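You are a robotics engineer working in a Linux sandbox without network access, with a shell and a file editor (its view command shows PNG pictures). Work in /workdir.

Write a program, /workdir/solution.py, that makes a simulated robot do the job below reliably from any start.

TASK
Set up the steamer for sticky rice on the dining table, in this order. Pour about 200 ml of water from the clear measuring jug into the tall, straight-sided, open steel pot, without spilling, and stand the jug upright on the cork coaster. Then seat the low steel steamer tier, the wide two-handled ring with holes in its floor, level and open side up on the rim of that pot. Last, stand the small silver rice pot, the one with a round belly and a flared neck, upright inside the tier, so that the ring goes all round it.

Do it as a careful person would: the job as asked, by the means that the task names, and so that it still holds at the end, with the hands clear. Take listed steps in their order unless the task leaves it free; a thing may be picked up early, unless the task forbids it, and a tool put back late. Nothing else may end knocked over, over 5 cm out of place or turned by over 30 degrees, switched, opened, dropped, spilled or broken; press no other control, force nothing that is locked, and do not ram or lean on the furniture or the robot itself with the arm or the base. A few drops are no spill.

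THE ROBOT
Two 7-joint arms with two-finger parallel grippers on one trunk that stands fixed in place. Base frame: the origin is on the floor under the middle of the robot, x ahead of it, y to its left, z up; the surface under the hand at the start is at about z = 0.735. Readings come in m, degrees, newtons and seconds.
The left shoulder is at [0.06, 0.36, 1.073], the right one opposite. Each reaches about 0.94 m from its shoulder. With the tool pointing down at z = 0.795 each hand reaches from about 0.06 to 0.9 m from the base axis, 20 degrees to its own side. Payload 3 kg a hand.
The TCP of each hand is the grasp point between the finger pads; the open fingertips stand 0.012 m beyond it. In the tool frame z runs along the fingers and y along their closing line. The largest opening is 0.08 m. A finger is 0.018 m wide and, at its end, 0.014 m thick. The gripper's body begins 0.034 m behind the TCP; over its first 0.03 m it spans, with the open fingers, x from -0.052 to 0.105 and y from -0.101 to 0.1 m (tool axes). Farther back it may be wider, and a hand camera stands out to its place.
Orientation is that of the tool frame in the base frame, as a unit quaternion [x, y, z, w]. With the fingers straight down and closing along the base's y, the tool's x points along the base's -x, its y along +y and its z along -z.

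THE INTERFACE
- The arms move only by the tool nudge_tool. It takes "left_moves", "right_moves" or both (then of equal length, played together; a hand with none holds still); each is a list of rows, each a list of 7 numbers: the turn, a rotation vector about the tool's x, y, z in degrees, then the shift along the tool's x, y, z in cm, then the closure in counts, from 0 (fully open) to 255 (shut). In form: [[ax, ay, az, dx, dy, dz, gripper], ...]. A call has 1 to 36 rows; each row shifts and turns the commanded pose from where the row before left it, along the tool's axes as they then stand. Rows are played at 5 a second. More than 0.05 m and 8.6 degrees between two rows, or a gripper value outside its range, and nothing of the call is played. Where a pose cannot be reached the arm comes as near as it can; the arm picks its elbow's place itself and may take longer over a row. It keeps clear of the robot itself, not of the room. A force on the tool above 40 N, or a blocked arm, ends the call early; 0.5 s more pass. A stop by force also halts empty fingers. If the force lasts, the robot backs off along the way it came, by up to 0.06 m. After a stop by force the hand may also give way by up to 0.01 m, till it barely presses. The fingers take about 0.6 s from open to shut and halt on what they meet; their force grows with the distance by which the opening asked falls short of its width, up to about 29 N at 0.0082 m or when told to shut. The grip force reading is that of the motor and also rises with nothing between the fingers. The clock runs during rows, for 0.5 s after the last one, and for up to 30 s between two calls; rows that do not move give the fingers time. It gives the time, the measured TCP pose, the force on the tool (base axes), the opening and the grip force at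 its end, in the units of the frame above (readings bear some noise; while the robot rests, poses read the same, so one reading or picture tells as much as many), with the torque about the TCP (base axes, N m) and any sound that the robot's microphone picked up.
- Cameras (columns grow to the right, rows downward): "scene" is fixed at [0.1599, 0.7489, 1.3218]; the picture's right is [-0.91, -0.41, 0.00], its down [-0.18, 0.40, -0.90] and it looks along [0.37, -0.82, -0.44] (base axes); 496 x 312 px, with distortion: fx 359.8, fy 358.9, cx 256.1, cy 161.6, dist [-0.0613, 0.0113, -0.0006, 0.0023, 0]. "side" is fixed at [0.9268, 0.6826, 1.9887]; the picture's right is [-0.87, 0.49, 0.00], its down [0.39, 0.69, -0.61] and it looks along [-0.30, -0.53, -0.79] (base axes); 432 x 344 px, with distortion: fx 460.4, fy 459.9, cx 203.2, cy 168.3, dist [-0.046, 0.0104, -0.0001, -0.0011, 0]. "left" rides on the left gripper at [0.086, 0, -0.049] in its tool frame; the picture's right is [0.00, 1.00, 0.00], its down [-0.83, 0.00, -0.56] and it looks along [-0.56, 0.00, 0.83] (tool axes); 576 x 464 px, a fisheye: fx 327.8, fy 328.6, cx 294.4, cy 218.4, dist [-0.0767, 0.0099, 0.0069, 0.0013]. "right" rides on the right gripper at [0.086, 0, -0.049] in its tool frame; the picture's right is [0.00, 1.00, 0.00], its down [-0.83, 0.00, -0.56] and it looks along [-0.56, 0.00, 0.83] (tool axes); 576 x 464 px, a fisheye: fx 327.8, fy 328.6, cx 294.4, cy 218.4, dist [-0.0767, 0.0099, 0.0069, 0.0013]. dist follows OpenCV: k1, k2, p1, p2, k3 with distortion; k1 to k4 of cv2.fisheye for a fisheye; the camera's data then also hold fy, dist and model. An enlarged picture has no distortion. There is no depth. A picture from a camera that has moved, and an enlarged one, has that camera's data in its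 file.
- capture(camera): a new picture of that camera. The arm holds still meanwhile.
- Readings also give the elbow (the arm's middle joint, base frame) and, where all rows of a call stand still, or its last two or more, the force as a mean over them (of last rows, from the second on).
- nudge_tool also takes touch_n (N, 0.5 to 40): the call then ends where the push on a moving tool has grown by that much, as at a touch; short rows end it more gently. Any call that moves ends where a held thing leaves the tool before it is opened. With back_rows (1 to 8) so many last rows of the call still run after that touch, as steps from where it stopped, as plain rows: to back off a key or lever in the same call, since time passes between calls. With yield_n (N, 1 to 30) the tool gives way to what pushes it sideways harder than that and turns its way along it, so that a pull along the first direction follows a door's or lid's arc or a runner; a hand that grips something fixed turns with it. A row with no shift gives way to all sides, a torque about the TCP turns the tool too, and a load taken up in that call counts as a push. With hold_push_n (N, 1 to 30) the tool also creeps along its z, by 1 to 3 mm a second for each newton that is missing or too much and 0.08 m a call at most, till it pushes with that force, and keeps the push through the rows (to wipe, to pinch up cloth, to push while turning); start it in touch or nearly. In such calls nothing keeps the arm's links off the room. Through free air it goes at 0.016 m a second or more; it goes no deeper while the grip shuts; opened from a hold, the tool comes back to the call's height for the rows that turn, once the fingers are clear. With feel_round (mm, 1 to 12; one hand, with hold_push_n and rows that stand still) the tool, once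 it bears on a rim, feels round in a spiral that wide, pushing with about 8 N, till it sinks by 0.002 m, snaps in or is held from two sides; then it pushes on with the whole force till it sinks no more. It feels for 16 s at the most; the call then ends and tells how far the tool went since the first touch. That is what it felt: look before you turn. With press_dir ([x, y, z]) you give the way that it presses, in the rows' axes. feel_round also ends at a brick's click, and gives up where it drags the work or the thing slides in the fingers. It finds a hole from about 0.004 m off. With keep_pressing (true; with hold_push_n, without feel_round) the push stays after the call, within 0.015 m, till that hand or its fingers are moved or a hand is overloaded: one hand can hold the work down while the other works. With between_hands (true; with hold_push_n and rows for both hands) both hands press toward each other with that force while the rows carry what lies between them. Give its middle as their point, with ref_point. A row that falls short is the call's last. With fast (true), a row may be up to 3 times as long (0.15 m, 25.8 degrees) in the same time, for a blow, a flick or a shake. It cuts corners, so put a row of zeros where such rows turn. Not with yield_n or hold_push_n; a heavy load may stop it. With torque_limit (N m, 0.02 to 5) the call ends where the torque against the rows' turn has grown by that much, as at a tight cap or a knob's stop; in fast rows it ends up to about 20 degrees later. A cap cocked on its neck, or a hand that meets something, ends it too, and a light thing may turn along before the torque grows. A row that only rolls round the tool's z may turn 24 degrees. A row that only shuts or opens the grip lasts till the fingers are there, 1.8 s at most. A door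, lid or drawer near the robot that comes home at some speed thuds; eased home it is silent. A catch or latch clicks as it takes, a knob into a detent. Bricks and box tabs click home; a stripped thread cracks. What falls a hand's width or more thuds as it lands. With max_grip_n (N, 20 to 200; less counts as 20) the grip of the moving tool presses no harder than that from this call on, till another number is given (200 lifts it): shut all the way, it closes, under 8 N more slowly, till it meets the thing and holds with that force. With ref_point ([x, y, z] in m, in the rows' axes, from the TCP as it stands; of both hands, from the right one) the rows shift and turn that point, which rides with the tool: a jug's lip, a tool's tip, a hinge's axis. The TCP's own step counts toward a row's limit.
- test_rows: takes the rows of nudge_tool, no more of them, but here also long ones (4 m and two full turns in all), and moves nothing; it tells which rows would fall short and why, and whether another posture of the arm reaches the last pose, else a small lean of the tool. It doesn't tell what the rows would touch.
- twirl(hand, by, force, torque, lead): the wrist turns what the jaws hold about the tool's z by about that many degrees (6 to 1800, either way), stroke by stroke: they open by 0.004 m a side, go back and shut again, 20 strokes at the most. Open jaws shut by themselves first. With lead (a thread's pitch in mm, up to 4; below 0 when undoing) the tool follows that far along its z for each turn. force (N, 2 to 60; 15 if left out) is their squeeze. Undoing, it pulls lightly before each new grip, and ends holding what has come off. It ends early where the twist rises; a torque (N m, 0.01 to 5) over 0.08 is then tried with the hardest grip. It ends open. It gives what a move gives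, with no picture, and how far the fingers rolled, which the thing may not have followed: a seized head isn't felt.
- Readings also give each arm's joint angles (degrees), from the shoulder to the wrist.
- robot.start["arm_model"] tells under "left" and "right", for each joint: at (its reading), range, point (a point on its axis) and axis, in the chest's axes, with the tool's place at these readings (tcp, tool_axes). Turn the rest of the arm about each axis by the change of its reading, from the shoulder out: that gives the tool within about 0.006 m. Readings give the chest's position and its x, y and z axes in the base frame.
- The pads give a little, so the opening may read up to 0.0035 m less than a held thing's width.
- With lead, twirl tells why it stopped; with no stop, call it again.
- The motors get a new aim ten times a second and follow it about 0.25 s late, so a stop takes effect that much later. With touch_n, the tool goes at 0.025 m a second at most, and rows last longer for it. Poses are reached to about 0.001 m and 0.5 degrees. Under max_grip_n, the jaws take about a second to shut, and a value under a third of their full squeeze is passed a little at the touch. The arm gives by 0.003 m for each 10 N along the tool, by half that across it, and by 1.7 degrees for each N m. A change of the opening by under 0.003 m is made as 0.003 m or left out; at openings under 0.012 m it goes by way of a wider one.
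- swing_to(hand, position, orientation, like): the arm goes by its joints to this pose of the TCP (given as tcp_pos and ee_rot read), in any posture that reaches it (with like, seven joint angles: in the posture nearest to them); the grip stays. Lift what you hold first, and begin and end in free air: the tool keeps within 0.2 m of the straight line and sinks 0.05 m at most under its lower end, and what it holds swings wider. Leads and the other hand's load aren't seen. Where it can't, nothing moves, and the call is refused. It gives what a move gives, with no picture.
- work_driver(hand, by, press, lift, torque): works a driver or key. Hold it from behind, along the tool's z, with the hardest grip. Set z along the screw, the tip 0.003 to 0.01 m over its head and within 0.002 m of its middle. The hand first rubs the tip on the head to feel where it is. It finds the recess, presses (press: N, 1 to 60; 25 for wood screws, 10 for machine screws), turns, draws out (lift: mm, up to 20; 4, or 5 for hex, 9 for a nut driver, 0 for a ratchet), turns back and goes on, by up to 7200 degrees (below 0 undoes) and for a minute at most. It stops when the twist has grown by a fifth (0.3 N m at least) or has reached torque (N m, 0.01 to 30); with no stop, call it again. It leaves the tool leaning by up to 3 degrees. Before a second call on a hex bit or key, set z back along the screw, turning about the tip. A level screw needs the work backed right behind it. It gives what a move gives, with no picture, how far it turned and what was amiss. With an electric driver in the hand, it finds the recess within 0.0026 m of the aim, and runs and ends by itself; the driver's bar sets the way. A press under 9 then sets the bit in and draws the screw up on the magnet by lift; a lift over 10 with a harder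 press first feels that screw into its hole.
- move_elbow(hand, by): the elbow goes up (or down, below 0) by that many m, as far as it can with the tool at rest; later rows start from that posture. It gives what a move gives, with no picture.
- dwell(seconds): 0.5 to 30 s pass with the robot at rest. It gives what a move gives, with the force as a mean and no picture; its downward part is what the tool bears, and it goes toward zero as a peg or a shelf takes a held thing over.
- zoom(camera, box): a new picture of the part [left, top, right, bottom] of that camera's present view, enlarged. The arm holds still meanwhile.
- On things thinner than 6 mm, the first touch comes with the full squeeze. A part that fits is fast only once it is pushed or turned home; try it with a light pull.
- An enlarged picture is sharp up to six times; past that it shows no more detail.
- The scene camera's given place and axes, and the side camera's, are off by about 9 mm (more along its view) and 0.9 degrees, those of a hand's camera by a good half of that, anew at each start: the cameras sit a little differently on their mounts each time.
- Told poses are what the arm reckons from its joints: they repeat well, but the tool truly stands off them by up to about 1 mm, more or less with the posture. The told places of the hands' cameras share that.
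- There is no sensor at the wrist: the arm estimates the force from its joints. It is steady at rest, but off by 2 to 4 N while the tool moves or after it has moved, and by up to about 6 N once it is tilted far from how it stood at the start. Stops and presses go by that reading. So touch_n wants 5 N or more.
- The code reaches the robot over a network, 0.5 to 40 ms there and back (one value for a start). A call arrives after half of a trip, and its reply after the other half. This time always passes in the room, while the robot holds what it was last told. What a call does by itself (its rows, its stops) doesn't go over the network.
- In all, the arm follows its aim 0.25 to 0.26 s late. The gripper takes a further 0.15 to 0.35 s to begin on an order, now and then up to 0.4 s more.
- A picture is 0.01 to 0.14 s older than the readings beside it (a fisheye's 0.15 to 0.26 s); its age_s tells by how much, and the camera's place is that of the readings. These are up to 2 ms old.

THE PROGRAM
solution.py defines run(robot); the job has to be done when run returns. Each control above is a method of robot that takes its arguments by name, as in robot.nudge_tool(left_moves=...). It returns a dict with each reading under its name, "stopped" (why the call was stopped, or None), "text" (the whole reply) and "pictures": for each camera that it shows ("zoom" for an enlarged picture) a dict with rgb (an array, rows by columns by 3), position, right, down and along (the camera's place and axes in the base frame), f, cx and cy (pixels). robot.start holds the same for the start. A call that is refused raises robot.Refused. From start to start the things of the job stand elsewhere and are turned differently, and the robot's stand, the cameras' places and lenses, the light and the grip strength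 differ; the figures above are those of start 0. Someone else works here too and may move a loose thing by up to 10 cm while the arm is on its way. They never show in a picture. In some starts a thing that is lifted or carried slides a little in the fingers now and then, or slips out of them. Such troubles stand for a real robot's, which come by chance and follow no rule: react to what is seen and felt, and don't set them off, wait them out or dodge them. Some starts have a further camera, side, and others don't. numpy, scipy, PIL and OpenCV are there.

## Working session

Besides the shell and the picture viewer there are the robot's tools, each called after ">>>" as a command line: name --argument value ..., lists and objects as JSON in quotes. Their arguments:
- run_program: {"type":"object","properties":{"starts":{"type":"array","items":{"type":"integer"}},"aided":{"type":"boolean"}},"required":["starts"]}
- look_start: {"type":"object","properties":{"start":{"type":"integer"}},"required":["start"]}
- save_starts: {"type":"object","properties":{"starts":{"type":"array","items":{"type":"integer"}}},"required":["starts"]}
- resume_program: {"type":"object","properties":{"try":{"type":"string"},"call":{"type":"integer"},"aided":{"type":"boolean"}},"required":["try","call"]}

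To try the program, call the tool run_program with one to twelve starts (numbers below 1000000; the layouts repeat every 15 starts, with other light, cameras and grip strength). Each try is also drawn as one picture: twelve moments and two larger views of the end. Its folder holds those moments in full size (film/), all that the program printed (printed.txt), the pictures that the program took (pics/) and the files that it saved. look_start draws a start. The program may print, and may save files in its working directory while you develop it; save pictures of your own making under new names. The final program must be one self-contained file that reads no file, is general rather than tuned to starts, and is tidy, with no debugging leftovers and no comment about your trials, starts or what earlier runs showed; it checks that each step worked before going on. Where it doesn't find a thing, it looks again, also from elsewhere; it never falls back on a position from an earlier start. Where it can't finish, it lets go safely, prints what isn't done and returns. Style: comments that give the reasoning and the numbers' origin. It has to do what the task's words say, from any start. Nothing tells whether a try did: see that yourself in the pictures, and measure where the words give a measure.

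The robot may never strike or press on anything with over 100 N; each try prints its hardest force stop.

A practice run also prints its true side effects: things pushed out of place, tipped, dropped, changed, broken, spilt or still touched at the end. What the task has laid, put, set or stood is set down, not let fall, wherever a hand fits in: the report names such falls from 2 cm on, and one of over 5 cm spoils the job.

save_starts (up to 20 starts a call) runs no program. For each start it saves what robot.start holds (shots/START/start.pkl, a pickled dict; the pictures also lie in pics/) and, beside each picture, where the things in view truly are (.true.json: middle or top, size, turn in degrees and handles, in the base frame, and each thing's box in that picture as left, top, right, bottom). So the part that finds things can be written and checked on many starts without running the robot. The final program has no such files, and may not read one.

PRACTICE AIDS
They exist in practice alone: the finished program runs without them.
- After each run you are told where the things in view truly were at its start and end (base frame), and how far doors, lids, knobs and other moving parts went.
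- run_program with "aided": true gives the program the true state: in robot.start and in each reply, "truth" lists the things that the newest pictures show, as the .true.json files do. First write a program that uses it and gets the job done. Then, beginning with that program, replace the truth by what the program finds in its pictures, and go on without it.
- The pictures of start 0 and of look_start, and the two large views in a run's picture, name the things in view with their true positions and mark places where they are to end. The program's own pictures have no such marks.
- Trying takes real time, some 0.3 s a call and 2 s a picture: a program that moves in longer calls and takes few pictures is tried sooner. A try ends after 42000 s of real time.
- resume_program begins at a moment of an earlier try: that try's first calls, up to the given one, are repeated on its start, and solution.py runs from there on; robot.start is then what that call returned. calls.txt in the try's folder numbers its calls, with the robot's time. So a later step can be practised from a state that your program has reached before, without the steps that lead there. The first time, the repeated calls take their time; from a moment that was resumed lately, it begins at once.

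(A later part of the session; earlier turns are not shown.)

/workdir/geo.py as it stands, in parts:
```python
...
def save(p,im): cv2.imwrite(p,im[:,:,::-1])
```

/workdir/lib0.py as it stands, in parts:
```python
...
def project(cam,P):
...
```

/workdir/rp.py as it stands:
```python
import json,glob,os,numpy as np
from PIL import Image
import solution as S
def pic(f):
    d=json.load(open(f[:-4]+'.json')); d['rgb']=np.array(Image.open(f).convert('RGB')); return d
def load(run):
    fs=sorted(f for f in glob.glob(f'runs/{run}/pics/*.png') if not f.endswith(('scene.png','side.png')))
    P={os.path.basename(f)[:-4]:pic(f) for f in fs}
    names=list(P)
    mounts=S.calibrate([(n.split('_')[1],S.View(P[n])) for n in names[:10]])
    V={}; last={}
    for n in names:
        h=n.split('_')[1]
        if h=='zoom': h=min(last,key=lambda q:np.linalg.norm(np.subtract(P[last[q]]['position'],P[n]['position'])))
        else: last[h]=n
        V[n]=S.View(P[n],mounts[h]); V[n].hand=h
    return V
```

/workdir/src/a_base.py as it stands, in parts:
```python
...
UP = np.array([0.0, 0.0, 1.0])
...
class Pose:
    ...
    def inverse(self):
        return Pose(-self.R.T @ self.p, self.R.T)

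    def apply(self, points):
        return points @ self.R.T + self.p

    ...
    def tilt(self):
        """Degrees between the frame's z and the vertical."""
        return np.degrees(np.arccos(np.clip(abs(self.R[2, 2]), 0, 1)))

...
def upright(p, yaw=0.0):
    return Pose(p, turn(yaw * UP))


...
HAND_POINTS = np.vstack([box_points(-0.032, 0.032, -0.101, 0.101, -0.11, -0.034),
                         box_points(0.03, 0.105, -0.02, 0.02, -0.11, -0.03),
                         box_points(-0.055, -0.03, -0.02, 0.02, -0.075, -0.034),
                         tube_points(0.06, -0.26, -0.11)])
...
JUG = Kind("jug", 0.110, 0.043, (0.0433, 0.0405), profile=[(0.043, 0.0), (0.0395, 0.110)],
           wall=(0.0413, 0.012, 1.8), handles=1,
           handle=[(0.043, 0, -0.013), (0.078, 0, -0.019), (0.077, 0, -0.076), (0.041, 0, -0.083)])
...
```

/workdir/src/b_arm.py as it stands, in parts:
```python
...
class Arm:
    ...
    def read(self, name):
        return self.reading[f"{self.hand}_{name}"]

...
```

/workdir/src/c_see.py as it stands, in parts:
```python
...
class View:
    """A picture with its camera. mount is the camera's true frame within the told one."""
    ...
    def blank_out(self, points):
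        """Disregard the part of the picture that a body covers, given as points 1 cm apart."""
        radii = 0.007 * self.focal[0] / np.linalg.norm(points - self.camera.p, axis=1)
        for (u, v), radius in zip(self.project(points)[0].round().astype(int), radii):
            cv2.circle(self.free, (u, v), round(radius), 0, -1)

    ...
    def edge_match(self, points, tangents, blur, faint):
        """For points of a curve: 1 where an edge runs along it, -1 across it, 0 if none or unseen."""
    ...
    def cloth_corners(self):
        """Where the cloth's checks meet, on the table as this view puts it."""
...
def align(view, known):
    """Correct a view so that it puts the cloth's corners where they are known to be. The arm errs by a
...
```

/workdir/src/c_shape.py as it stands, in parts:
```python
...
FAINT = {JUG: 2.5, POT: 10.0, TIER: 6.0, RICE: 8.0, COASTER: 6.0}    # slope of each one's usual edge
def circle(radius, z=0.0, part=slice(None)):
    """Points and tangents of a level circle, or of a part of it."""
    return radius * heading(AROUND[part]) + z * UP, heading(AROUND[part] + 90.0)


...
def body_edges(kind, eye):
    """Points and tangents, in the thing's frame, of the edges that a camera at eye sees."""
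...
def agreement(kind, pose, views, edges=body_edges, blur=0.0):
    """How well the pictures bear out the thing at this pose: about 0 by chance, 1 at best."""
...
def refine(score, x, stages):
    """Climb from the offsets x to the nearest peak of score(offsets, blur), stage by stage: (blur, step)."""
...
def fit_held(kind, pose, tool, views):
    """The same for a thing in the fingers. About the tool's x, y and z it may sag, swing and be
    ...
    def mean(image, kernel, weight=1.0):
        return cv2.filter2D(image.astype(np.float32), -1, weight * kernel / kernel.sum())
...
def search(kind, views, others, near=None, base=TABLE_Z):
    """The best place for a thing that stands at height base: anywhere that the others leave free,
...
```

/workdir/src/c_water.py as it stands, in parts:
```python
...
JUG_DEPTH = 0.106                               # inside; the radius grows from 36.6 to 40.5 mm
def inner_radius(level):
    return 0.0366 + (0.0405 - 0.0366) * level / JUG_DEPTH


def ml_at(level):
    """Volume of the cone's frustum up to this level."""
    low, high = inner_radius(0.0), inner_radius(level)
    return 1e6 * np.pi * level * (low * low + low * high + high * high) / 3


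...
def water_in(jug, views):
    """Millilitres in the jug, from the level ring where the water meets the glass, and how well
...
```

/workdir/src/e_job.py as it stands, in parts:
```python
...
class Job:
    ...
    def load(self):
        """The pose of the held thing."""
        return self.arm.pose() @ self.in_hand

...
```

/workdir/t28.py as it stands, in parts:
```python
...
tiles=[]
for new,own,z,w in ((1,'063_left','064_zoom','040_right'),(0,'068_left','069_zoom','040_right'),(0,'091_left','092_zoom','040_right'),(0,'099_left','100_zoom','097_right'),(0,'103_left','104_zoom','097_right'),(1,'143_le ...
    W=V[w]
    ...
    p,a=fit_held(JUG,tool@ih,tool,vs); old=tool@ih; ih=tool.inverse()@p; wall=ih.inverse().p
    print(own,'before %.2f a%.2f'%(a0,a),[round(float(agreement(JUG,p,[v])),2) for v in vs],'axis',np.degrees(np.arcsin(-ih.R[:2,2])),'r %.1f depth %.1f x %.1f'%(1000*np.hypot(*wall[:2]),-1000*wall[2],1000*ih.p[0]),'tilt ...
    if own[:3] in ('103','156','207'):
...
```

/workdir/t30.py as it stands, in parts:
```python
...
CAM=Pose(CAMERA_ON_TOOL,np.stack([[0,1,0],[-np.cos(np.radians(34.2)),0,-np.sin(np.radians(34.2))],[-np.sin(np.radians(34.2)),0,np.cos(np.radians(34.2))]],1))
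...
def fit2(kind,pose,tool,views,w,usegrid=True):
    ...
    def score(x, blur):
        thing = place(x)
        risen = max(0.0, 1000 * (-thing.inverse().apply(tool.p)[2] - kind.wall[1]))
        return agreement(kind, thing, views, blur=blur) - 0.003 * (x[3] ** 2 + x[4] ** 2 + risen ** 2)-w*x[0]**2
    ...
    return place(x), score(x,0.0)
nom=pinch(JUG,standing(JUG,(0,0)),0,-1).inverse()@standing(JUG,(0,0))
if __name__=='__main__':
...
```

View /workdir/runs/034_start115/film.png

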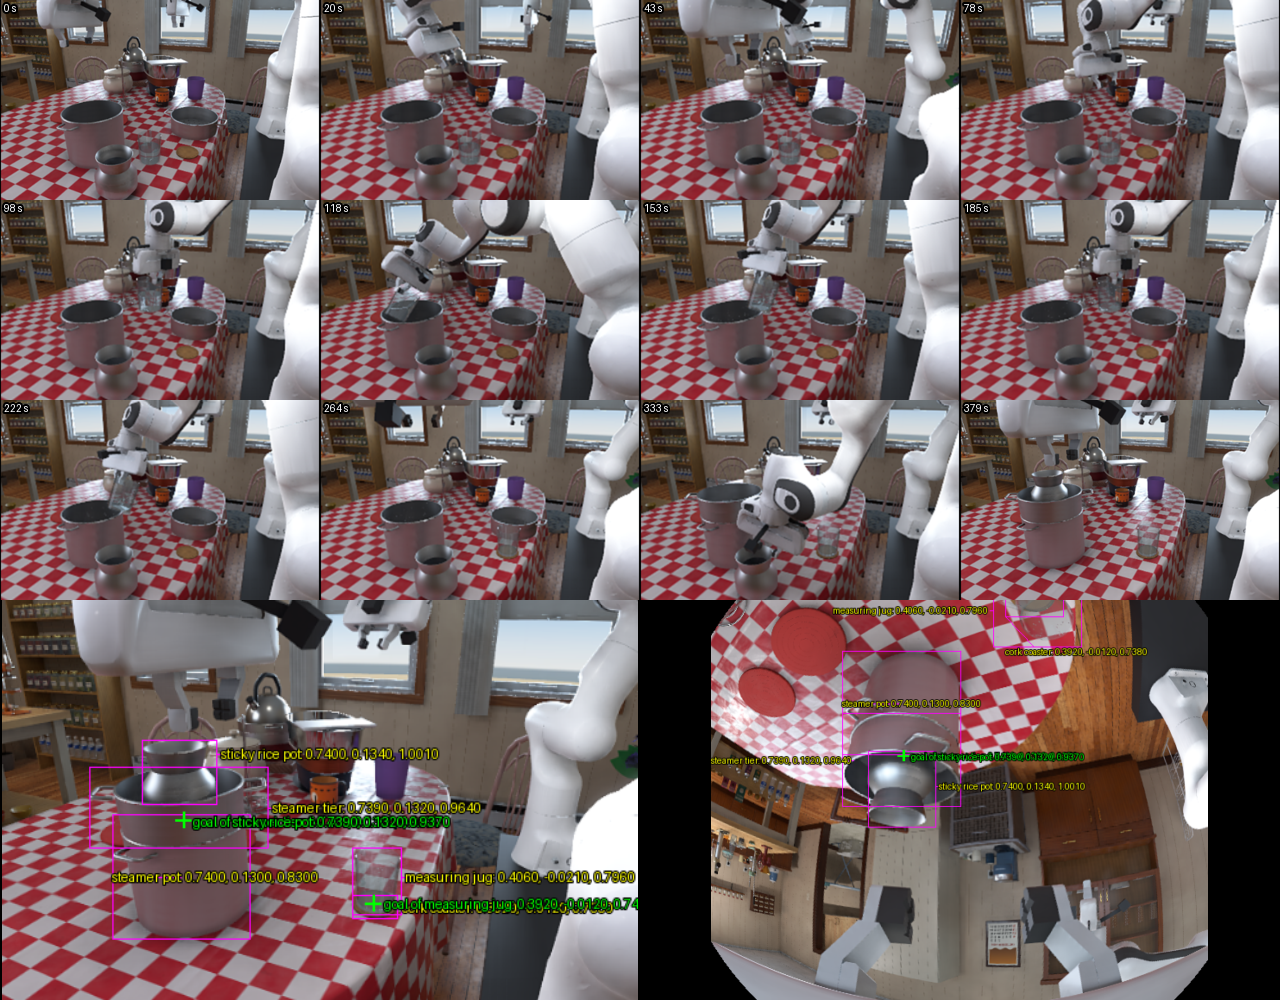

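```bash
cd /workdir && cat > t32.py <<'E'
from t30 import *
V=load('034_start115')
known=np.vstack([v.cloth_corners() for v in list(V.values())[:10]])
W=V['040_right']; align(W,known)
def curve(jug,view):
    L=np.arange(0.005,0.098,0.00025); out=[]
    for level in L:
        points, tangents = circle(inner_radius(level)); middle = jug.apply((level - JUG_DEPTH) * UP)
        out.append(view.edge_match(points + middle, tangents, 0.7, FAINT[JUG])[0].mean())
    return L,np.array(out)
def peaks(L,c):
    i=[k for k in range(len(c)) if c[k]==c[max(0,k-6):k+7].max()]; i.sort(key=lambda k:-c[k]); return ' '.join('%.0f:%.2f'%(ml_at(L[k]),c[k]) for k in i[:3])
tiles=[]; ih=nom
for own in (63,68,91,113,134,139,143):
    Z=V['%03d_zoom'%(own+1)]; O=V['%03d_left'%own]; Z.mount=W.mount; Z.camera=Z.told@Z.mount
    tool=O.told@CAM.inverse(); Z.blank_out(tool.apply(HAND_POINTS)); vs=[O,Z]
    p,a=fit_held(JUG,tool@ih,tool,vs); ih=tool.inverse()@p; wall=ih.inverse().p
    print(own,'a%.2f'%a,[round(float(agreement(JUG,p,[v])),2) for v in vs],'axis',np.degrees(np.arcsin(-ih.R[:2,2])),'depth %.1f'%(-1000*wall[2]),'tilt %.1f'%p.tilt(),'ml %.0f %.2f'%water_in(p,vs),'| own',peaks(*curve(p,O)),'| watcher',peaks(*curve(p,Z)))
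    if own in (68,91,134,139):
        row=[]
        for v in vs:
            im=cv2.resize(v.rgb.astype(np.uint8),None,fx=3,fy=3,interpolation=cv2.INTER_CUBIC)
            pts,_=body_edges(JUG,p.inverse().apply(v.camera.p)); px=v.project(p.apply(pts))[0]
            for u in px[::3]: cv2.circle(im,tuple((3*u+1).round().astype(int)),1,(0,255,0),-1)
            for lev,col in ((0.0105,(0,0,255)),(0.021,(255,255,0))):
                q=v.project(circle(inner_radius(lev))[0][::5]+p.apply((lev-JUG_DEPTH)*UP))[0]
                for u in q: cv2.circle(im,tuple((3*u+1).round().astype(int)),1,col,-1)
            if v is O: px=q; f=1.7
            else: f=1.1
            c=(3*px.min(0)+3*px.max(0))/2; h=int(np.abs(3*px-c).max()*f)
            row.append(cv2.resize(cv2.getRectSubPix(im,(2*h,2*h),tuple(map(float,c))),(480,480)))
        tiles.append(np.vstack(row))
Image.fromarray(np.hstack(tiles)).save('v/m.png')
for own,near in ((152,154),(44,46)):
    vs=[V['%03d_zoom'%near],V['%03d_zoom'%(own+1)]]; vs[1].mount=W.mount; vs[1].camera=vs[1].told@W.mount
    p,a=search(JUG,vs,{},None,0.741 if own>100 else 0.735); print('standing',p.p*1000,a,water_in(p,vs),peaks(*curve(p,vs[0])),'|',peaks(*curve(p,vs[1])))
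E
python t32.py
```

```text
63 a0.39 [0.45, 0.3] axis [-0.4  1.9] depth 12.8 tilt 0.3 ml 237 0.30 | own 239:0.45 87:0.20 266:0.20 | watcher 230:0.18 48:0.11 125:0.10
68 a0.40 [0.47, 0.3] axis [-0.2  1.9] depth 12.8 tilt 0.2 ml 239 0.31 | own 240:0.46 87:0.22 266:0.18 | watcher 229:0.18 49:0.11 126:0.09
91 a0.40 [0.5, 0.25] axis [-0.2  1.7] depth 12.8 tilt 0.4 ml 43 0.39 | own 45:0.40 84:0.15 268:0.14 | watcher 40:0.39 110:0.25 207:0.14
113 a0.43 [0.51, 0.29] axis [-0.3  1.7] depth 12.8 tilt 0.8 ml 38 0.38 | own 40:0.42 226:0.16 96:0.15 | watcher 34:0.37 108:0.23 203:0.13
134 a0.41 [0.51, 0.24] axis [-0.3  1.7] depth 12.8 tilt 0.7 ml 35 0.39 | own 38:0.43 92:0.17 222:0.16 | watcher 34:0.38 107:0.26 202:0.14
139 a0.39 [0.47, 0.27] axis [-0.2  1.6] depth 12.8 tilt 3.8 ml 37 0.45 | own 39:0.44 126:0.20 90:0.17 | watcher 34:0.49 60:0.18 94:0.10
143 a0.35 [0.57, 0.0] axis [0.1 2. ] depth 12.5 tilt 2.0 ml 40 0.24 | own 40:0.48 21:0.29 79:0.27 | watcher 130:0.00 21:0.00 22:0.00
standing [389.6  -9.8 851. ] 0.4817461912965421 (np.float64(40.362358883574174), np.float64(0.5052680681058087)) 70:0.55 453:0.27 237:0.14 | 40:0.49 453:0.26 333:0.21
standing [515.5  94.3 845. ] 0.4272530037021678 (np.float64(236.30457313360338), np.float64(0.43116532347699393)) 267:0.41 329:0.26 355:0.26 | 235:0.47 170:0.26 309:0.16
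```

View /workdir/v/m.png

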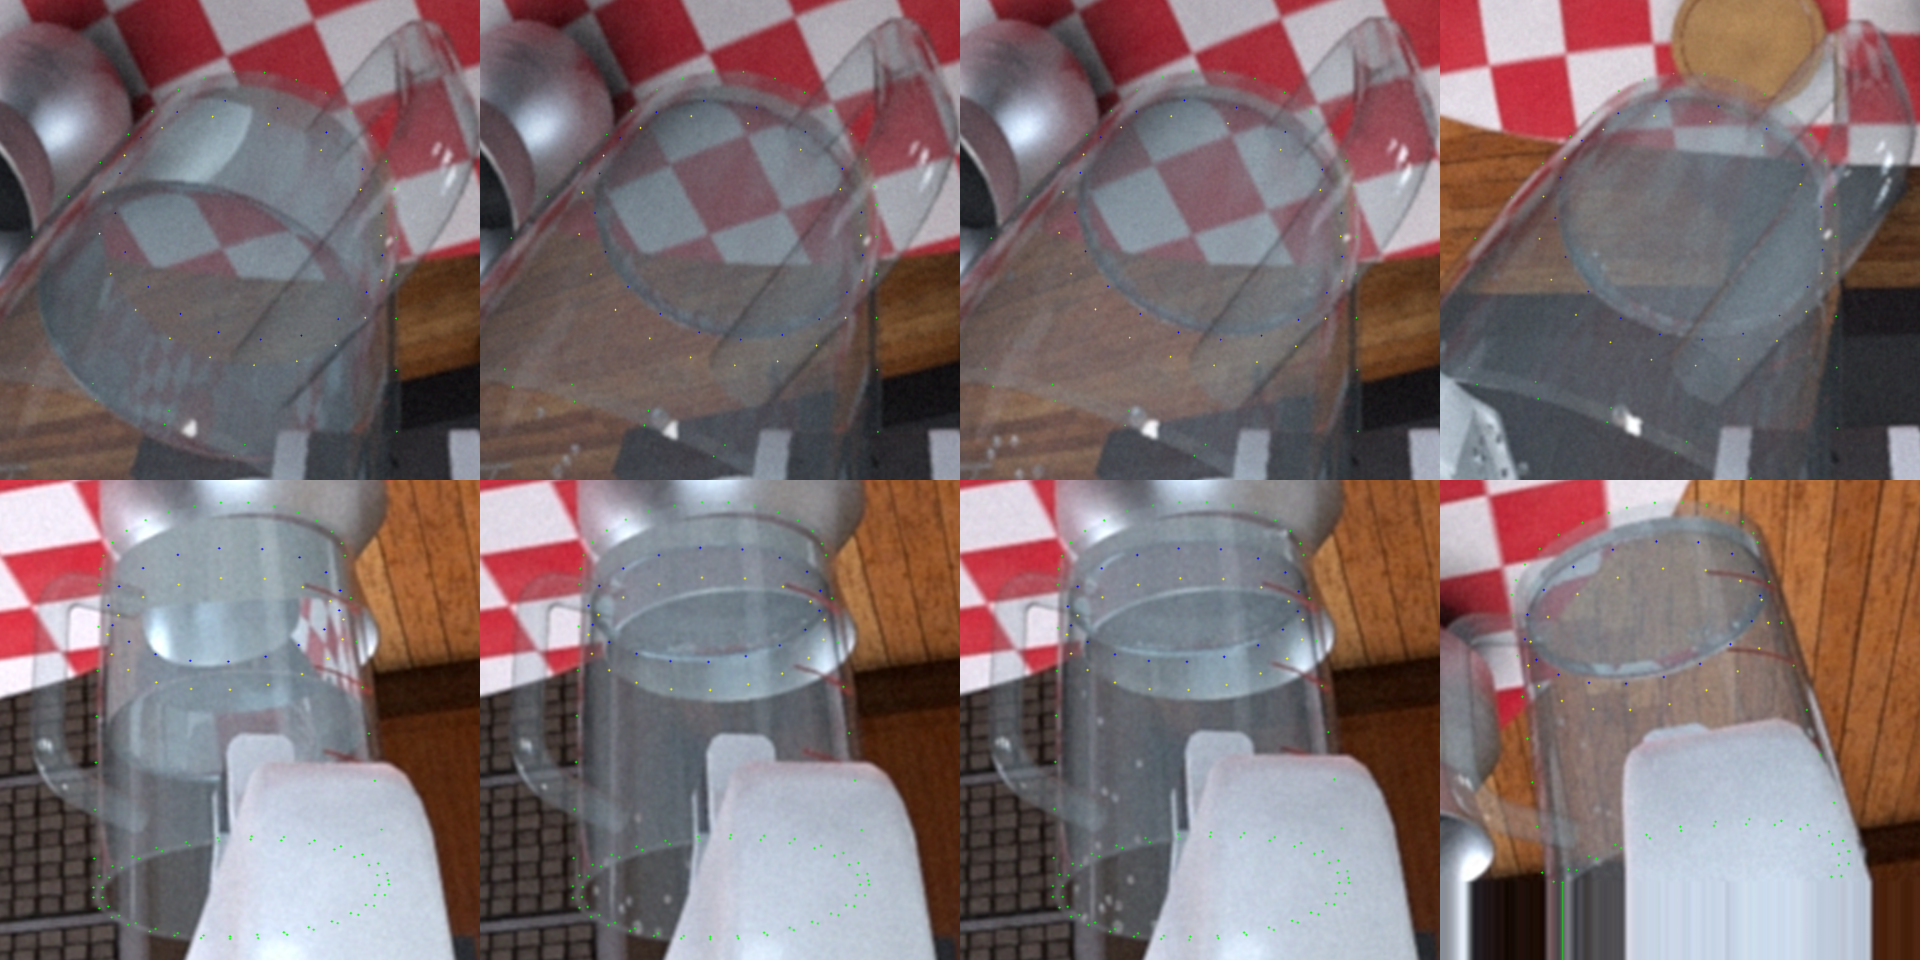

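```bash
cd /workdir && cat > t33.py <<'E'
from t30 import *
V=load('034_start115')
known=np.vstack([v.cloth_corners() for v in list(V.values())[:10]])
W=V['040_right']; align(W,known)
rng=np.random.default_rng(int(sys.argv[1]))
P={}
for own in (63,68,91,113,134):
    Z=V['%03d_zoom'%(own+1)]; O=V['%03d_left'%own]; Z.mount=W.mount; Z.camera=Z.told@Z.mount
    tool=O.told@CAM.inverse(); Z.blank_out(tool.apply(HAND_POINTS)); P[own]=tool,[O,Z]
for k in range(8):
    ih=nom@upright((0,0,0),rng.uniform(0,360)); out=[]
    for own,(tool,vs) in P.items():
        p,a=fit_held(JUG,tool@ih,tool,vs); ih=tool.inverse()@p
        out.append('a%.2f %s d%.0f r%.1f x%.1f ml%.0f/%.2f'%(a,np.degrees(np.arcsin(-ih.R[:2,2])),-1000*ih.inverse().p[2],1000*np.hypot(*ih.inverse().p[:2]),1000*ih.p[0],*water_in(p,vs)))
    print(' | '.join(out[1:]),flush=True)
E
python t33.py 1 > v/a.txt & python t33.py 2 > v/b.txt; wait; cat v/a.txt v/b.txt
```

```text
a0.40 [-0.2  2. ] d13 r39.1 x-2.9 ml239/0.31 | a0.41 [-0.2  1.8] d13 r39.1 x-3.0 ml43/0.39 | a0.43 [-0.2  1.7] d13 r39.2 x-3.1 ml38/0.38 | a0.41 [-0.2  1.7] d13 r39.1 x-3.1 ml34/0.39
a0.36 [1.2 2.4] d13 r40.2 x-5.4 ml241/0.28 | a0.37 [-1.4 -2.3] d11 r40.5 x-5.5 ml91/0.23 | a0.36 [-1.7 -2.6] d11 r40.2 x-5.3 ml89/0.21 | a0.37 [-1.3 -2.4] d11 r40.0 x-5.4 ml86/0.24
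a0.40 [-0.1  2. ] d12 r39.4 x-3.1 ml240/0.30 | a0.40 [-0.1  1.8] d13 r39.2 x-3.1 ml44/0.39 | a0.43 [-0.3  1.7] d13 r39.2 x-3.1 ml38/0.38 | a0.41 [-0.2  1.7] d13 r39.1 x-3.2 ml34/0.39
a0.37 [1.3 2.2] d13 r40.0 x-5.3 ml240/0.28 | a0.37 [-1.5 -2.5] d10 r40.3 x-5.5 ml94/0.23 | a0.36 [-1.5 -2.5] d11 r40.1 x-5.5 ml90/0.20 | a0.37 [-1.7 -2. ] d11 r40.2 x-5.5 ml90/0.26
a0.40 [-0.2  2. ] d13 r39.2 x-2.9 ml240/0.31 | a0.41 [-0.2  1.8] d13 r39.2 x-3.1 ml44/0.39 | a0.43 [-0.3  1.7] d13 r39.1 x-3.0 ml39/0.38 | a0.41 [-0.2  1.6] d13 r39.1 x-3.2 ml35/0.40
a0.36 [1.3 2.1] d12 r41.3 x-6.0 ml237/0.26 | a0.38 [-1.4 -2.1] d10 r41.1 x-6.2 ml95/0.25 | a0.35 [-1.2 -1.9] d10 r40.9 x-6.2 ml95/0.21 | a0.38 [-1.1 -1.9] d10 r40.8 x-6.1 ml89/0.24
a0.36 [1.2 2.4] d13 r40.2 x-5.3 ml241/0.28 | a0.38 [-1.5 -2. ] d11 r40.4 x-5.5 ml90/0.25 | a0.36 [-1.8 -2.4] d11 r40.1 x-5.1 ml89/0.21 | a0.36 [-1.2 -2.3] d11 r40.2 x-5.5 ml86/0.24
a0.36 [1.4 2.1] d12 r41.2 x-6.0 ml237/0.27 | a0.38 [-1.4 -2.2] d10 r40.8 x-6.0 ml92/0.25 | a0.36 [-1.2 -2. ] d11 r40.7 x-6.1 ml92/0.21 | a0.38 [-1.1 -1.9] d10 r40.7 x-6.0 ml89/0.24
a0.37 [1.  2.1] d13 r39.8 x-5.1 ml240/0.28 | a0.37 [-1.4 -2.5] d10 r40.4 x-5.7 ml91/0.24 | a0.36 [-1.3 -2.2] d11 r40.5 x-5.8 ml91/0.20 | a0.38 [-1.2 -1.9] d10 r40.6 x-5.8 ml88/0.24
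a0.36 [1.4 2. ] d12 r41.2 x-6.0 ml237/0.27 | a0.38 [-1.3 -2.1] d10 r41.2 x-6.3 ml96/0.25 | a0.36 [-1.1 -1.9] d10 r41.2 x-6.4 ml95/0.22 | a0.38 [-1.  -1.8] d10 r41.1 x-6.2 ml95/0.24
a0.37 [1.1 2.2] d13 r40.0 x-5.2 ml240/0.28 | a0.37 [-1.7 -2.2] d10 r40.6 x-5.7 ml94/0.26 | a0.36 [-1.3 -2.3] d11 r40.5 x-5.8 ml91/0.21 | a0.37 [-1.2 -1.9] d10 r40.5 x-5.8 ml89/0.25
a0.38 [0.3 1.3] d12 r38.4 x-3.5 ml240/0.31 | a0.41 [-0.2  1.8] d13 r39.1 x-3.1 ml43/0.39 | a0.43 [-0.2  1.7] d13 r39.1 x-3.1 ml39/0.38 | a0.40 [-0.3  1.8] d13 r39.1 x-3.1 ml35/0.39
a0.40 [-0.2  1.9] d13 r39.1 x-2.9 ml239/0.31 | a0.41 [-0.2  1.8] d13 r39.1 x-3.1 ml43/0.39 | a0.43 [-0.3  1.7] d13 r39.1 x-3.0 ml38/0.38 | a0.41 [-0.3  1.7] d13 r39.1 x-3.0 ml34/0.39
a0.36 [1.3 2.3] d12 r40.4 x-5.4 ml240/0.27 | a0.37 [-1.4 -2.1] d11 r40.6 x-5.7 ml90/0.25 | a0.36 [-1.7 -2.4] d11 r40.2 x-5.3 ml90/0.21 | a0.37 [-1.3 -1.8] d11 r40.4 x-5.7 ml89/0.25
a0.36 [1.3 2.3] d12 r41.6 x-5.9 ml232/0.27 | a0.38 [-1.3 -2.2] d10 r41.3 x-6.3 ml94/0.25 | a0.37 [-1.1 -1.8] d9 r41.6 x-6.7 ml97/0.22 | a0.38 [-1.  -1.8] d10 r41.2 x-6.4 ml94/0.24
a0.36 [1.3 1.9] d12 r41.1 x-5.9 ml236/0.27 | a0.38 [-1.4 -2.2] d10 r40.8 x-6.0 ml95/0.25 | a0.36 [-1.2 -2. ] d11 r40.7 x-6.0 ml92/0.21 | a0.38 [-1.2 -2. ] d10 r40.6 x-5.9 ml89/0.24
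```

```bash
cd /workdir && cat > t34.py <<'E'
from t30 import *
out={}
for run in sys.argv[2:]:
    run=os.path.basename(run); V=load(run); names=list(V)
    known=np.vstack([v.cloth_corners() for v in list(V.values())[:10]]); seq=[]; W=None
    for a,b in zip(names[10:],names[11:]):
        if a.endswith('right'): W=V[a]
        if a.endswith('left') and b.endswith('zoom') and V[b].hand=='right':
            tool=V[a].told@CAM.inverse()
            if tool.tilt()>14 or not (1.04<tool.p[2]<1.07 or 0.85<tool.p[2]<0.875): continue
            if not hasattr(W,'done'): align(W,known); W.done=1
            Z=V[b]; Z.mount=W.mount; Z.camera=Z.told@Z.mount; Z.blank_out(tool.apply(HAND_POINTS))
            p,s=fit2(JUG,tool@nom,tool,[V[a],Z],0,False)
            if agreement(JUG,p,[V[a]])>0.3: seq.append((a,b,V[a].mount,Z.mount))
    out[run]=seq; print(run,[s[0][:3] for s in seq],flush=True)
pickle.dump(out,open(sys.argv[1],'wb'))
E
python t34.py v/set1.pkl runs/028_* > v/a.txt & python t34.py v/set2.pkl runs/032_* runs/034_* > v/b.txt; wait; cat v/a.txt v/b.txt
cat > t35.py <<'E'
from t30 import *
import time,solution as S
base=S.best_fit
def hop(score,size,grids,dims=(0,1,2),by=3,stages=((0.7,1.0),(0.0,0.5))):
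    x=base(score,size,grids)
    c=[x]+[refine(score,x+s*by*np.eye(size)[d],stages) for d in dims for s in (1,-1)]
    return max(c,key=lambda y:score(y,0.0))
def big(score,size,grids):
    x=base(score,size,grids)
    for st in (3,-3):
        x=max(x,refine(score,x,((0.0,st),(0.0,0.5))),key=lambda y:score(y,0.0))
    return x
STR={'base':base,'hop':hop,'hopsharp':lambda *a:hop(*a,stages=((0.0,1.5),)),'hop12':lambda *a:hop(*a,dims=(1,2),stages=((0.0,1.5),)),'big':big}
def views(run,e):
    O=View(pic(f'runs/{run}/pics/{e[0]}.png'),e[2]); Z=View(pic(f'runs/{run}/pics/{e[1]}.png'),e[3])
    tool=O.told@CAM.inverse(); Z.blank_out(tool.apply(HAND_POINTS)); return tool,[O,Z]
SET={**pickle.load(open('v/set1.pkl','rb')),**pickle.load(open('v/set2.pkl','rb'))}
if __name__=='__main__':
  for run in sys.argv[3:]:
    run=[r for r in SET if r.endswith(run)][0]; seq=[views(run,e) for e in SET[run]]
    for name in sys.argv[1].split(','):
        S.best_fit=STR[name]; rng=np.random.default_rng(2)
        for k in range(int(sys.argv[2])):
            ih=nom@upright((0,0,0),rng.uniform(0,360)); out=[]; t=time.time(); tot=[]
            for tool,vs in seq[:6]:
                p,a=fit_held(JUG,tool@ih,tool,vs); ih=tool.inverse()@p; tot.append(a)
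                out.append('%.2f %+.0f%+.0f %3.0f/%.2f'%(a,*np.degrees(np.arcsin(-ih.R[:2,2])),*water_in(p,vs)))
            print(run[-3:],'%-8s'%name,'%.3f %.1fs'%(np.mean(tot),(time.time()-t)/len(out)),' | '.join(out),flush=True)
E
python t35.py base,hop,hopsharp,hop12,big 2 115 > v/a.txt & python t35.py base,hop,hopsharp,hop12,big 2 111 > v/b.txt; wait; cat v/a.txt v/b.txt
```

```text
028_start100 ['063', '068', '091', '095', '100']
028_start101 ['063', '068', '088', '093', '098']
028_start102 ['063', '068', '088', '096', '101']
028_start103 ['062', '067', '087', '095', '100']
028_start104 ['091', '115', '122', '127']
028_start105 ['063', '068', '088', '093', '098']
028_start106 ['063', '068', '088', '093', '098']
028_start107 ['063', '068', '088', '093', '098']
028_start108 ['062', '067', '087', '095', '100']
028_start109 ['063', '068', '088', '096', '101']
032_start110 ['063', '068', '088', '096', '101']
032_start111 ['063', '068', '091', '099', '103', '143', '147', '151', '156', '194', '198', '202', '207']
032_start112 ['063', '068', '088', '096', '101']
032_start113 ['063', '068', '088', '096', '101']
032_start114 ['063', '068', '088', '093', '098', '193']
034_start115 ['063', '068', '091', '113', '134', '139', '143']
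034_start116 ['063', '068', '088', '093', '098']
034_start117 ['090', '094', '114', '122', '126']
034_start118 ['062', '067', '087', '095', '100']
034_start119 ['064', '069', '092', '100', '105']
034_start120 ['063', '068', '088', '096', '101']
115 base     0.370 1.5s 0.36 +1+2 234/0.28 | 0.37 +1+2 240/0.28 | 0.37 -1-2  91/0.24 | 0.36 -1-2  91/0.20 | 0.38 -1-2  88/0.24 | 0.38 -1+0  25/0.36
115 base     0.373 1.5s 0.37 +1+2 232/0.27 | 0.36 +1+2 237/0.27 | 0.38 -1-2  96/0.25 | 0.36 -1-2  95/0.22 | 0.38 -1-2  95/0.24 | 0.39 -1+1  26/0.37
115 hop      0.407 2.9s 0.40 -0+2 240/0.30 | 0.40 -0+2 240/0.31 | 0.41 -0+2  44/0.39 | 0.43 -0+2  39/0.38 | 0.40 -0+2  35/0.39 | 0.40 -0+2  39/0.48
115 hop      0.402 2.9s 0.38 +1+3 235/0.27 | 0.40 +0+2 241/0.30 | 0.41 -0+2  44/0.39 | 0.43 -0+2  38/0.38 | 0.41 -0+2  34/0.39 | 0.39 -0+2  37/0.46
115 hopsharp 0.379 2.1s 0.38 +1+3 234/0.27 | 0.38 +1+3 235/0.28 | 0.38 -1-2  95/0.26 | 0.37 -1-2  94/0.23 | 0.38 -1-2  90/0.25 | 0.39 -1+1  25/0.35
115 hopsharp 0.380 2.1s 0.37 +1+3 236/0.28 | 0.38 +1+3 235/0.28 | 0.38 -1-2  96/0.25 | 0.38 -2-1  94/0.25 | 0.37 -1-2  89/0.25 | 0.39 -2+1  26/0.35
115 hop12    0.373 1.9s 0.37 +1+2 233/0.27 | 0.37 +0+1 237/0.28 | 0.37 -1-2  89/0.24 | 0.36 -2-2  90/0.21 | 0.37 -2-2  85/0.25 | 0.40 -2+1  28/0.35
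115 hop12    0.377 1.8s 0.37 +1+2 232/0.27 | 0.37 -2+2 235/0.27 | 0.38 -1-2  94/0.25 | 0.37 -2-1  94/0.25 | 0.38 -1-2  89/0.25 | 0.40 -2+1  26/0.35
115 big      0.372 1.7s 0.36 +1+2 234/0.28 | 0.37 +1+2 240/0.28 | 0.37 -1-2  95/0.24 | 0.36 -1-2  91/0.21 | 0.38 -1-2  89/0.24 | 0.38 -1+1  26/0.36
115 big      0.376 1.7s 0.37 +1+2 232/0.27 | 0.36 +1+2 237/0.26 | 0.38 -1-2  96/0.25 | 0.37 -1-2  96/0.22 | 0.38 -1-2  96/0.24 | 0.39 -1+1  28/0.36
111 base     0.404 1.5s 0.40 -2-0 235/0.23 | 0.45 -2-1 232/0.24 | 0.44 -4+0  21/0.29 | 0.40 -3+1  29/0.40 | 0.32 -4+2  24/0.21 | 0.41 -2+0  29/0.34
111 base     0.391 1.5s 0.38 -0+1 248/0.26 | 0.42 -2-1 228/0.23 | 0.44 -4+0  21/0.30 | 0.40 -3+2  31/0.38 | 0.30 -3+1  23/0.21 | 0.40 -2+1  24/0.34
111 hop      0.407 2.9s 0.42 -3-0 228/0.23 | 0.45 -2-0 232/0.25 | 0.44 -4+0  21/0.30 | 0.40 -3+3  40/0.41 | 0.31 -3+2  25/0.21 | 0.42 -1-1  21/0.21
111 hop      0.402 2.8s 0.40 -2+2 248/0.22 | 0.45 -3-0 227/0.26 | 0.44 -4-0  21/0.30 | 0.40 -3+1  30/0.38 | 0.31 -2+1  30/0.20 | 0.42 -1-1  21/0.20
111 hopsharp 0.409 2.1s 0.43 -2-1 230/0.23 | 0.45 -2-1 232/0.25 | 0.43 -4-0  21/0.30 | 0.39 -4-0  21/0.36 | 0.32 -4+1  21/0.21 | 0.43 -3-1  21/0.25
111 hopsharp 0.404 2.1s 0.40 -2-2 230/0.22 | 0.41 -2-3 229/0.25 | 0.41 -4-1  21/0.30 | 0.39 -3+2  38/0.41 | 0.38 -1+2  52/0.34 | 0.43 -1-3  21/0.19
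111 hop12    0.405 1.9s 0.43 -2-1 230/0.23 | 0.45 -2-1 232/0.25 | 0.43 -4-0  21/0.30 | 0.39 -4-0  21/0.36 | 0.31 -4+1  21/0.21 | 0.42 -3-1  21/0.30
111 hop12    0.407 1.9s 0.40 -3+1 247/0.22 | 0.44 -3-0 226/0.25 | 0.45 -4+0  21/0.29 | 0.42 -3+3  34/0.38 | 0.31 -3+2  28/0.21 | 0.42 -3+0  21/0.33
111 big      0.413 1.8s 0.41 -2-0 235/0.22 | 0.45 -2-1 232/0.25 | 0.45 -4+0  21/0.30 | 0.43 -3+0  21/0.34 | 0.33 -4+2  24/0.21 | 0.42 -3+0  21/0.31
111 big      0.395 1.7s 0.39 -0+1 248/0.26 | 0.42 -2+2 242/0.25 | 0.44 -4-0  21/0.30 | 0.39 -3+1  29/0.39 | 0.31 -3+2  23/0.21 | 0.42 -3+0  22/0.34
```

```bash
cd /workdir && cat > t36.py <<'E'
import glob,re,numpy as np
rows={}
for run in sorted(glob.glob('runs/0[123]*')):
    try: txt=open(run+'/log.txt').read()
    except: continue
    first=False
    for line in txt.splitlines():
        if '] take ' in line: first=True
        m=re.search(r'held (.*) L(\d+) a(\S+) \[(\S+), (\S+)\] axis \[\s*(\S+)\s+(\S+?)\s*\] r (\S+) depth (\S+) .* err \[\s*(\S+)\s+(\S+)\s+(\S+?)\s*\] .* tilt (\S+)/(\S+)',line)
        if not m or 'None' in line: continue
        g=m.groups(); v=[float(x) for x in g[2:]]
        if first: rows.setdefault(g[0],[]).append(v)
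        if g[0]=='jug' and (v[6]<8 or (first and v[-2]>1.5)): print(run[5:],g[1],first,'views',v[1:3],'axis',v[3:5],'depth',v[6],'err',v[7:10],'tilt true/est',v[10:])
        first=False
for k,r in rows.items():
    r=np.array(r); print(k,len(r),'true tilt after the lift',dict(zip(*[a.tolist() for a in np.unique(r[:,-2],return_counts=True)])))
E
python t36.py | tail -50
```

```text
Traceback (most recent call last):
  File "/workdir/t36.py", line 11, in <module>
    g=m.groups(); v=[float(x) for x in g[2:]]
                     ~~~~~^^^
ValueError: could not convert string to float: 'np.float64(0.45)'
```

```bash
cd /workdir && sed -i "s/for line in txt.splitlines():/for line in re.sub(r'np.float64\\\\((.*?)\\\\)',r'\\\\1',txt).splitlines():/" t36.py && python t36.py | tail -50
```

```text
013_start7 12 True views [0.47, 0.4] axis [-1.9, 4.7] depth -6.1 err [1.5, 3.3, 2.2] tilt true/est [3.0, 3.1]
013_start7 13 False views [0.48, 0.39] axis [-1.8, 5.0] depth -6.1 err [1.7, 3.3, 2.0] tilt true/est [3.0, 3.3]
014_start32 15 False views [0.53, 0.52] axis [-1.3, 1.1] depth 7.4 err [0.8, -1.5, -0.3] tilt true/est [1.0, 1.8]
014_start32 17 False views [0.48, 0.38] axis [-0.6, 1.4] depth 6.8 err [1.8, -1.8, -0.2] tilt true/est [1.0, 0.7]
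023_start36 13 True views [0.57, 0.3] axis [-0.6, 2.3] depth 7.8 err [-5.5, -0.3, -0.1] tilt true/est [1.0, 1.0]
023_start36 16 False views [0.45, 0.27] axis [-0.5, 2.1] depth 7.7 err [-6.8, -3.0, 2.3] tilt true/est [1.0, 0.8]
023_start36 18 False views [0.61, 0.0] axis [-0.7, 2.5] depth 5.3 err [-5.8, -2.6, -1.2] tilt true/est [1.0, 0.7]
023_start79 15 False views [0.42, 0.39] axis [0.1, -1.4] depth 2.6 err [2.3, 6.0, -4.5] tilt true/est [2.0, 5.1]
023_start79 17 False views [0.49, 0.3] axis [-1.1, 1.3] depth 7.4 err [3.4, -0.6, -3.2] tilt true/est [4.0, 2.8]
029_start90 12 True views [0.46, 0.5] axis [-0.2, 4.6] depth -1.8 err [-0.5, 3.9, 3.6] tilt true/est [3.0, 3.1]
jug 98 true tilt after the lift {0.0: 72, 1.0: 24, 3.0: 2}
tier 89 true tilt after the lift {1.0: 64, 2.0: 24, 3.0: 1}
rice pot 89 true tilt after the lift {0.0: 28, 1.0: 57, 2.0: 1, 3.0: 2, 4.0: 1}
```

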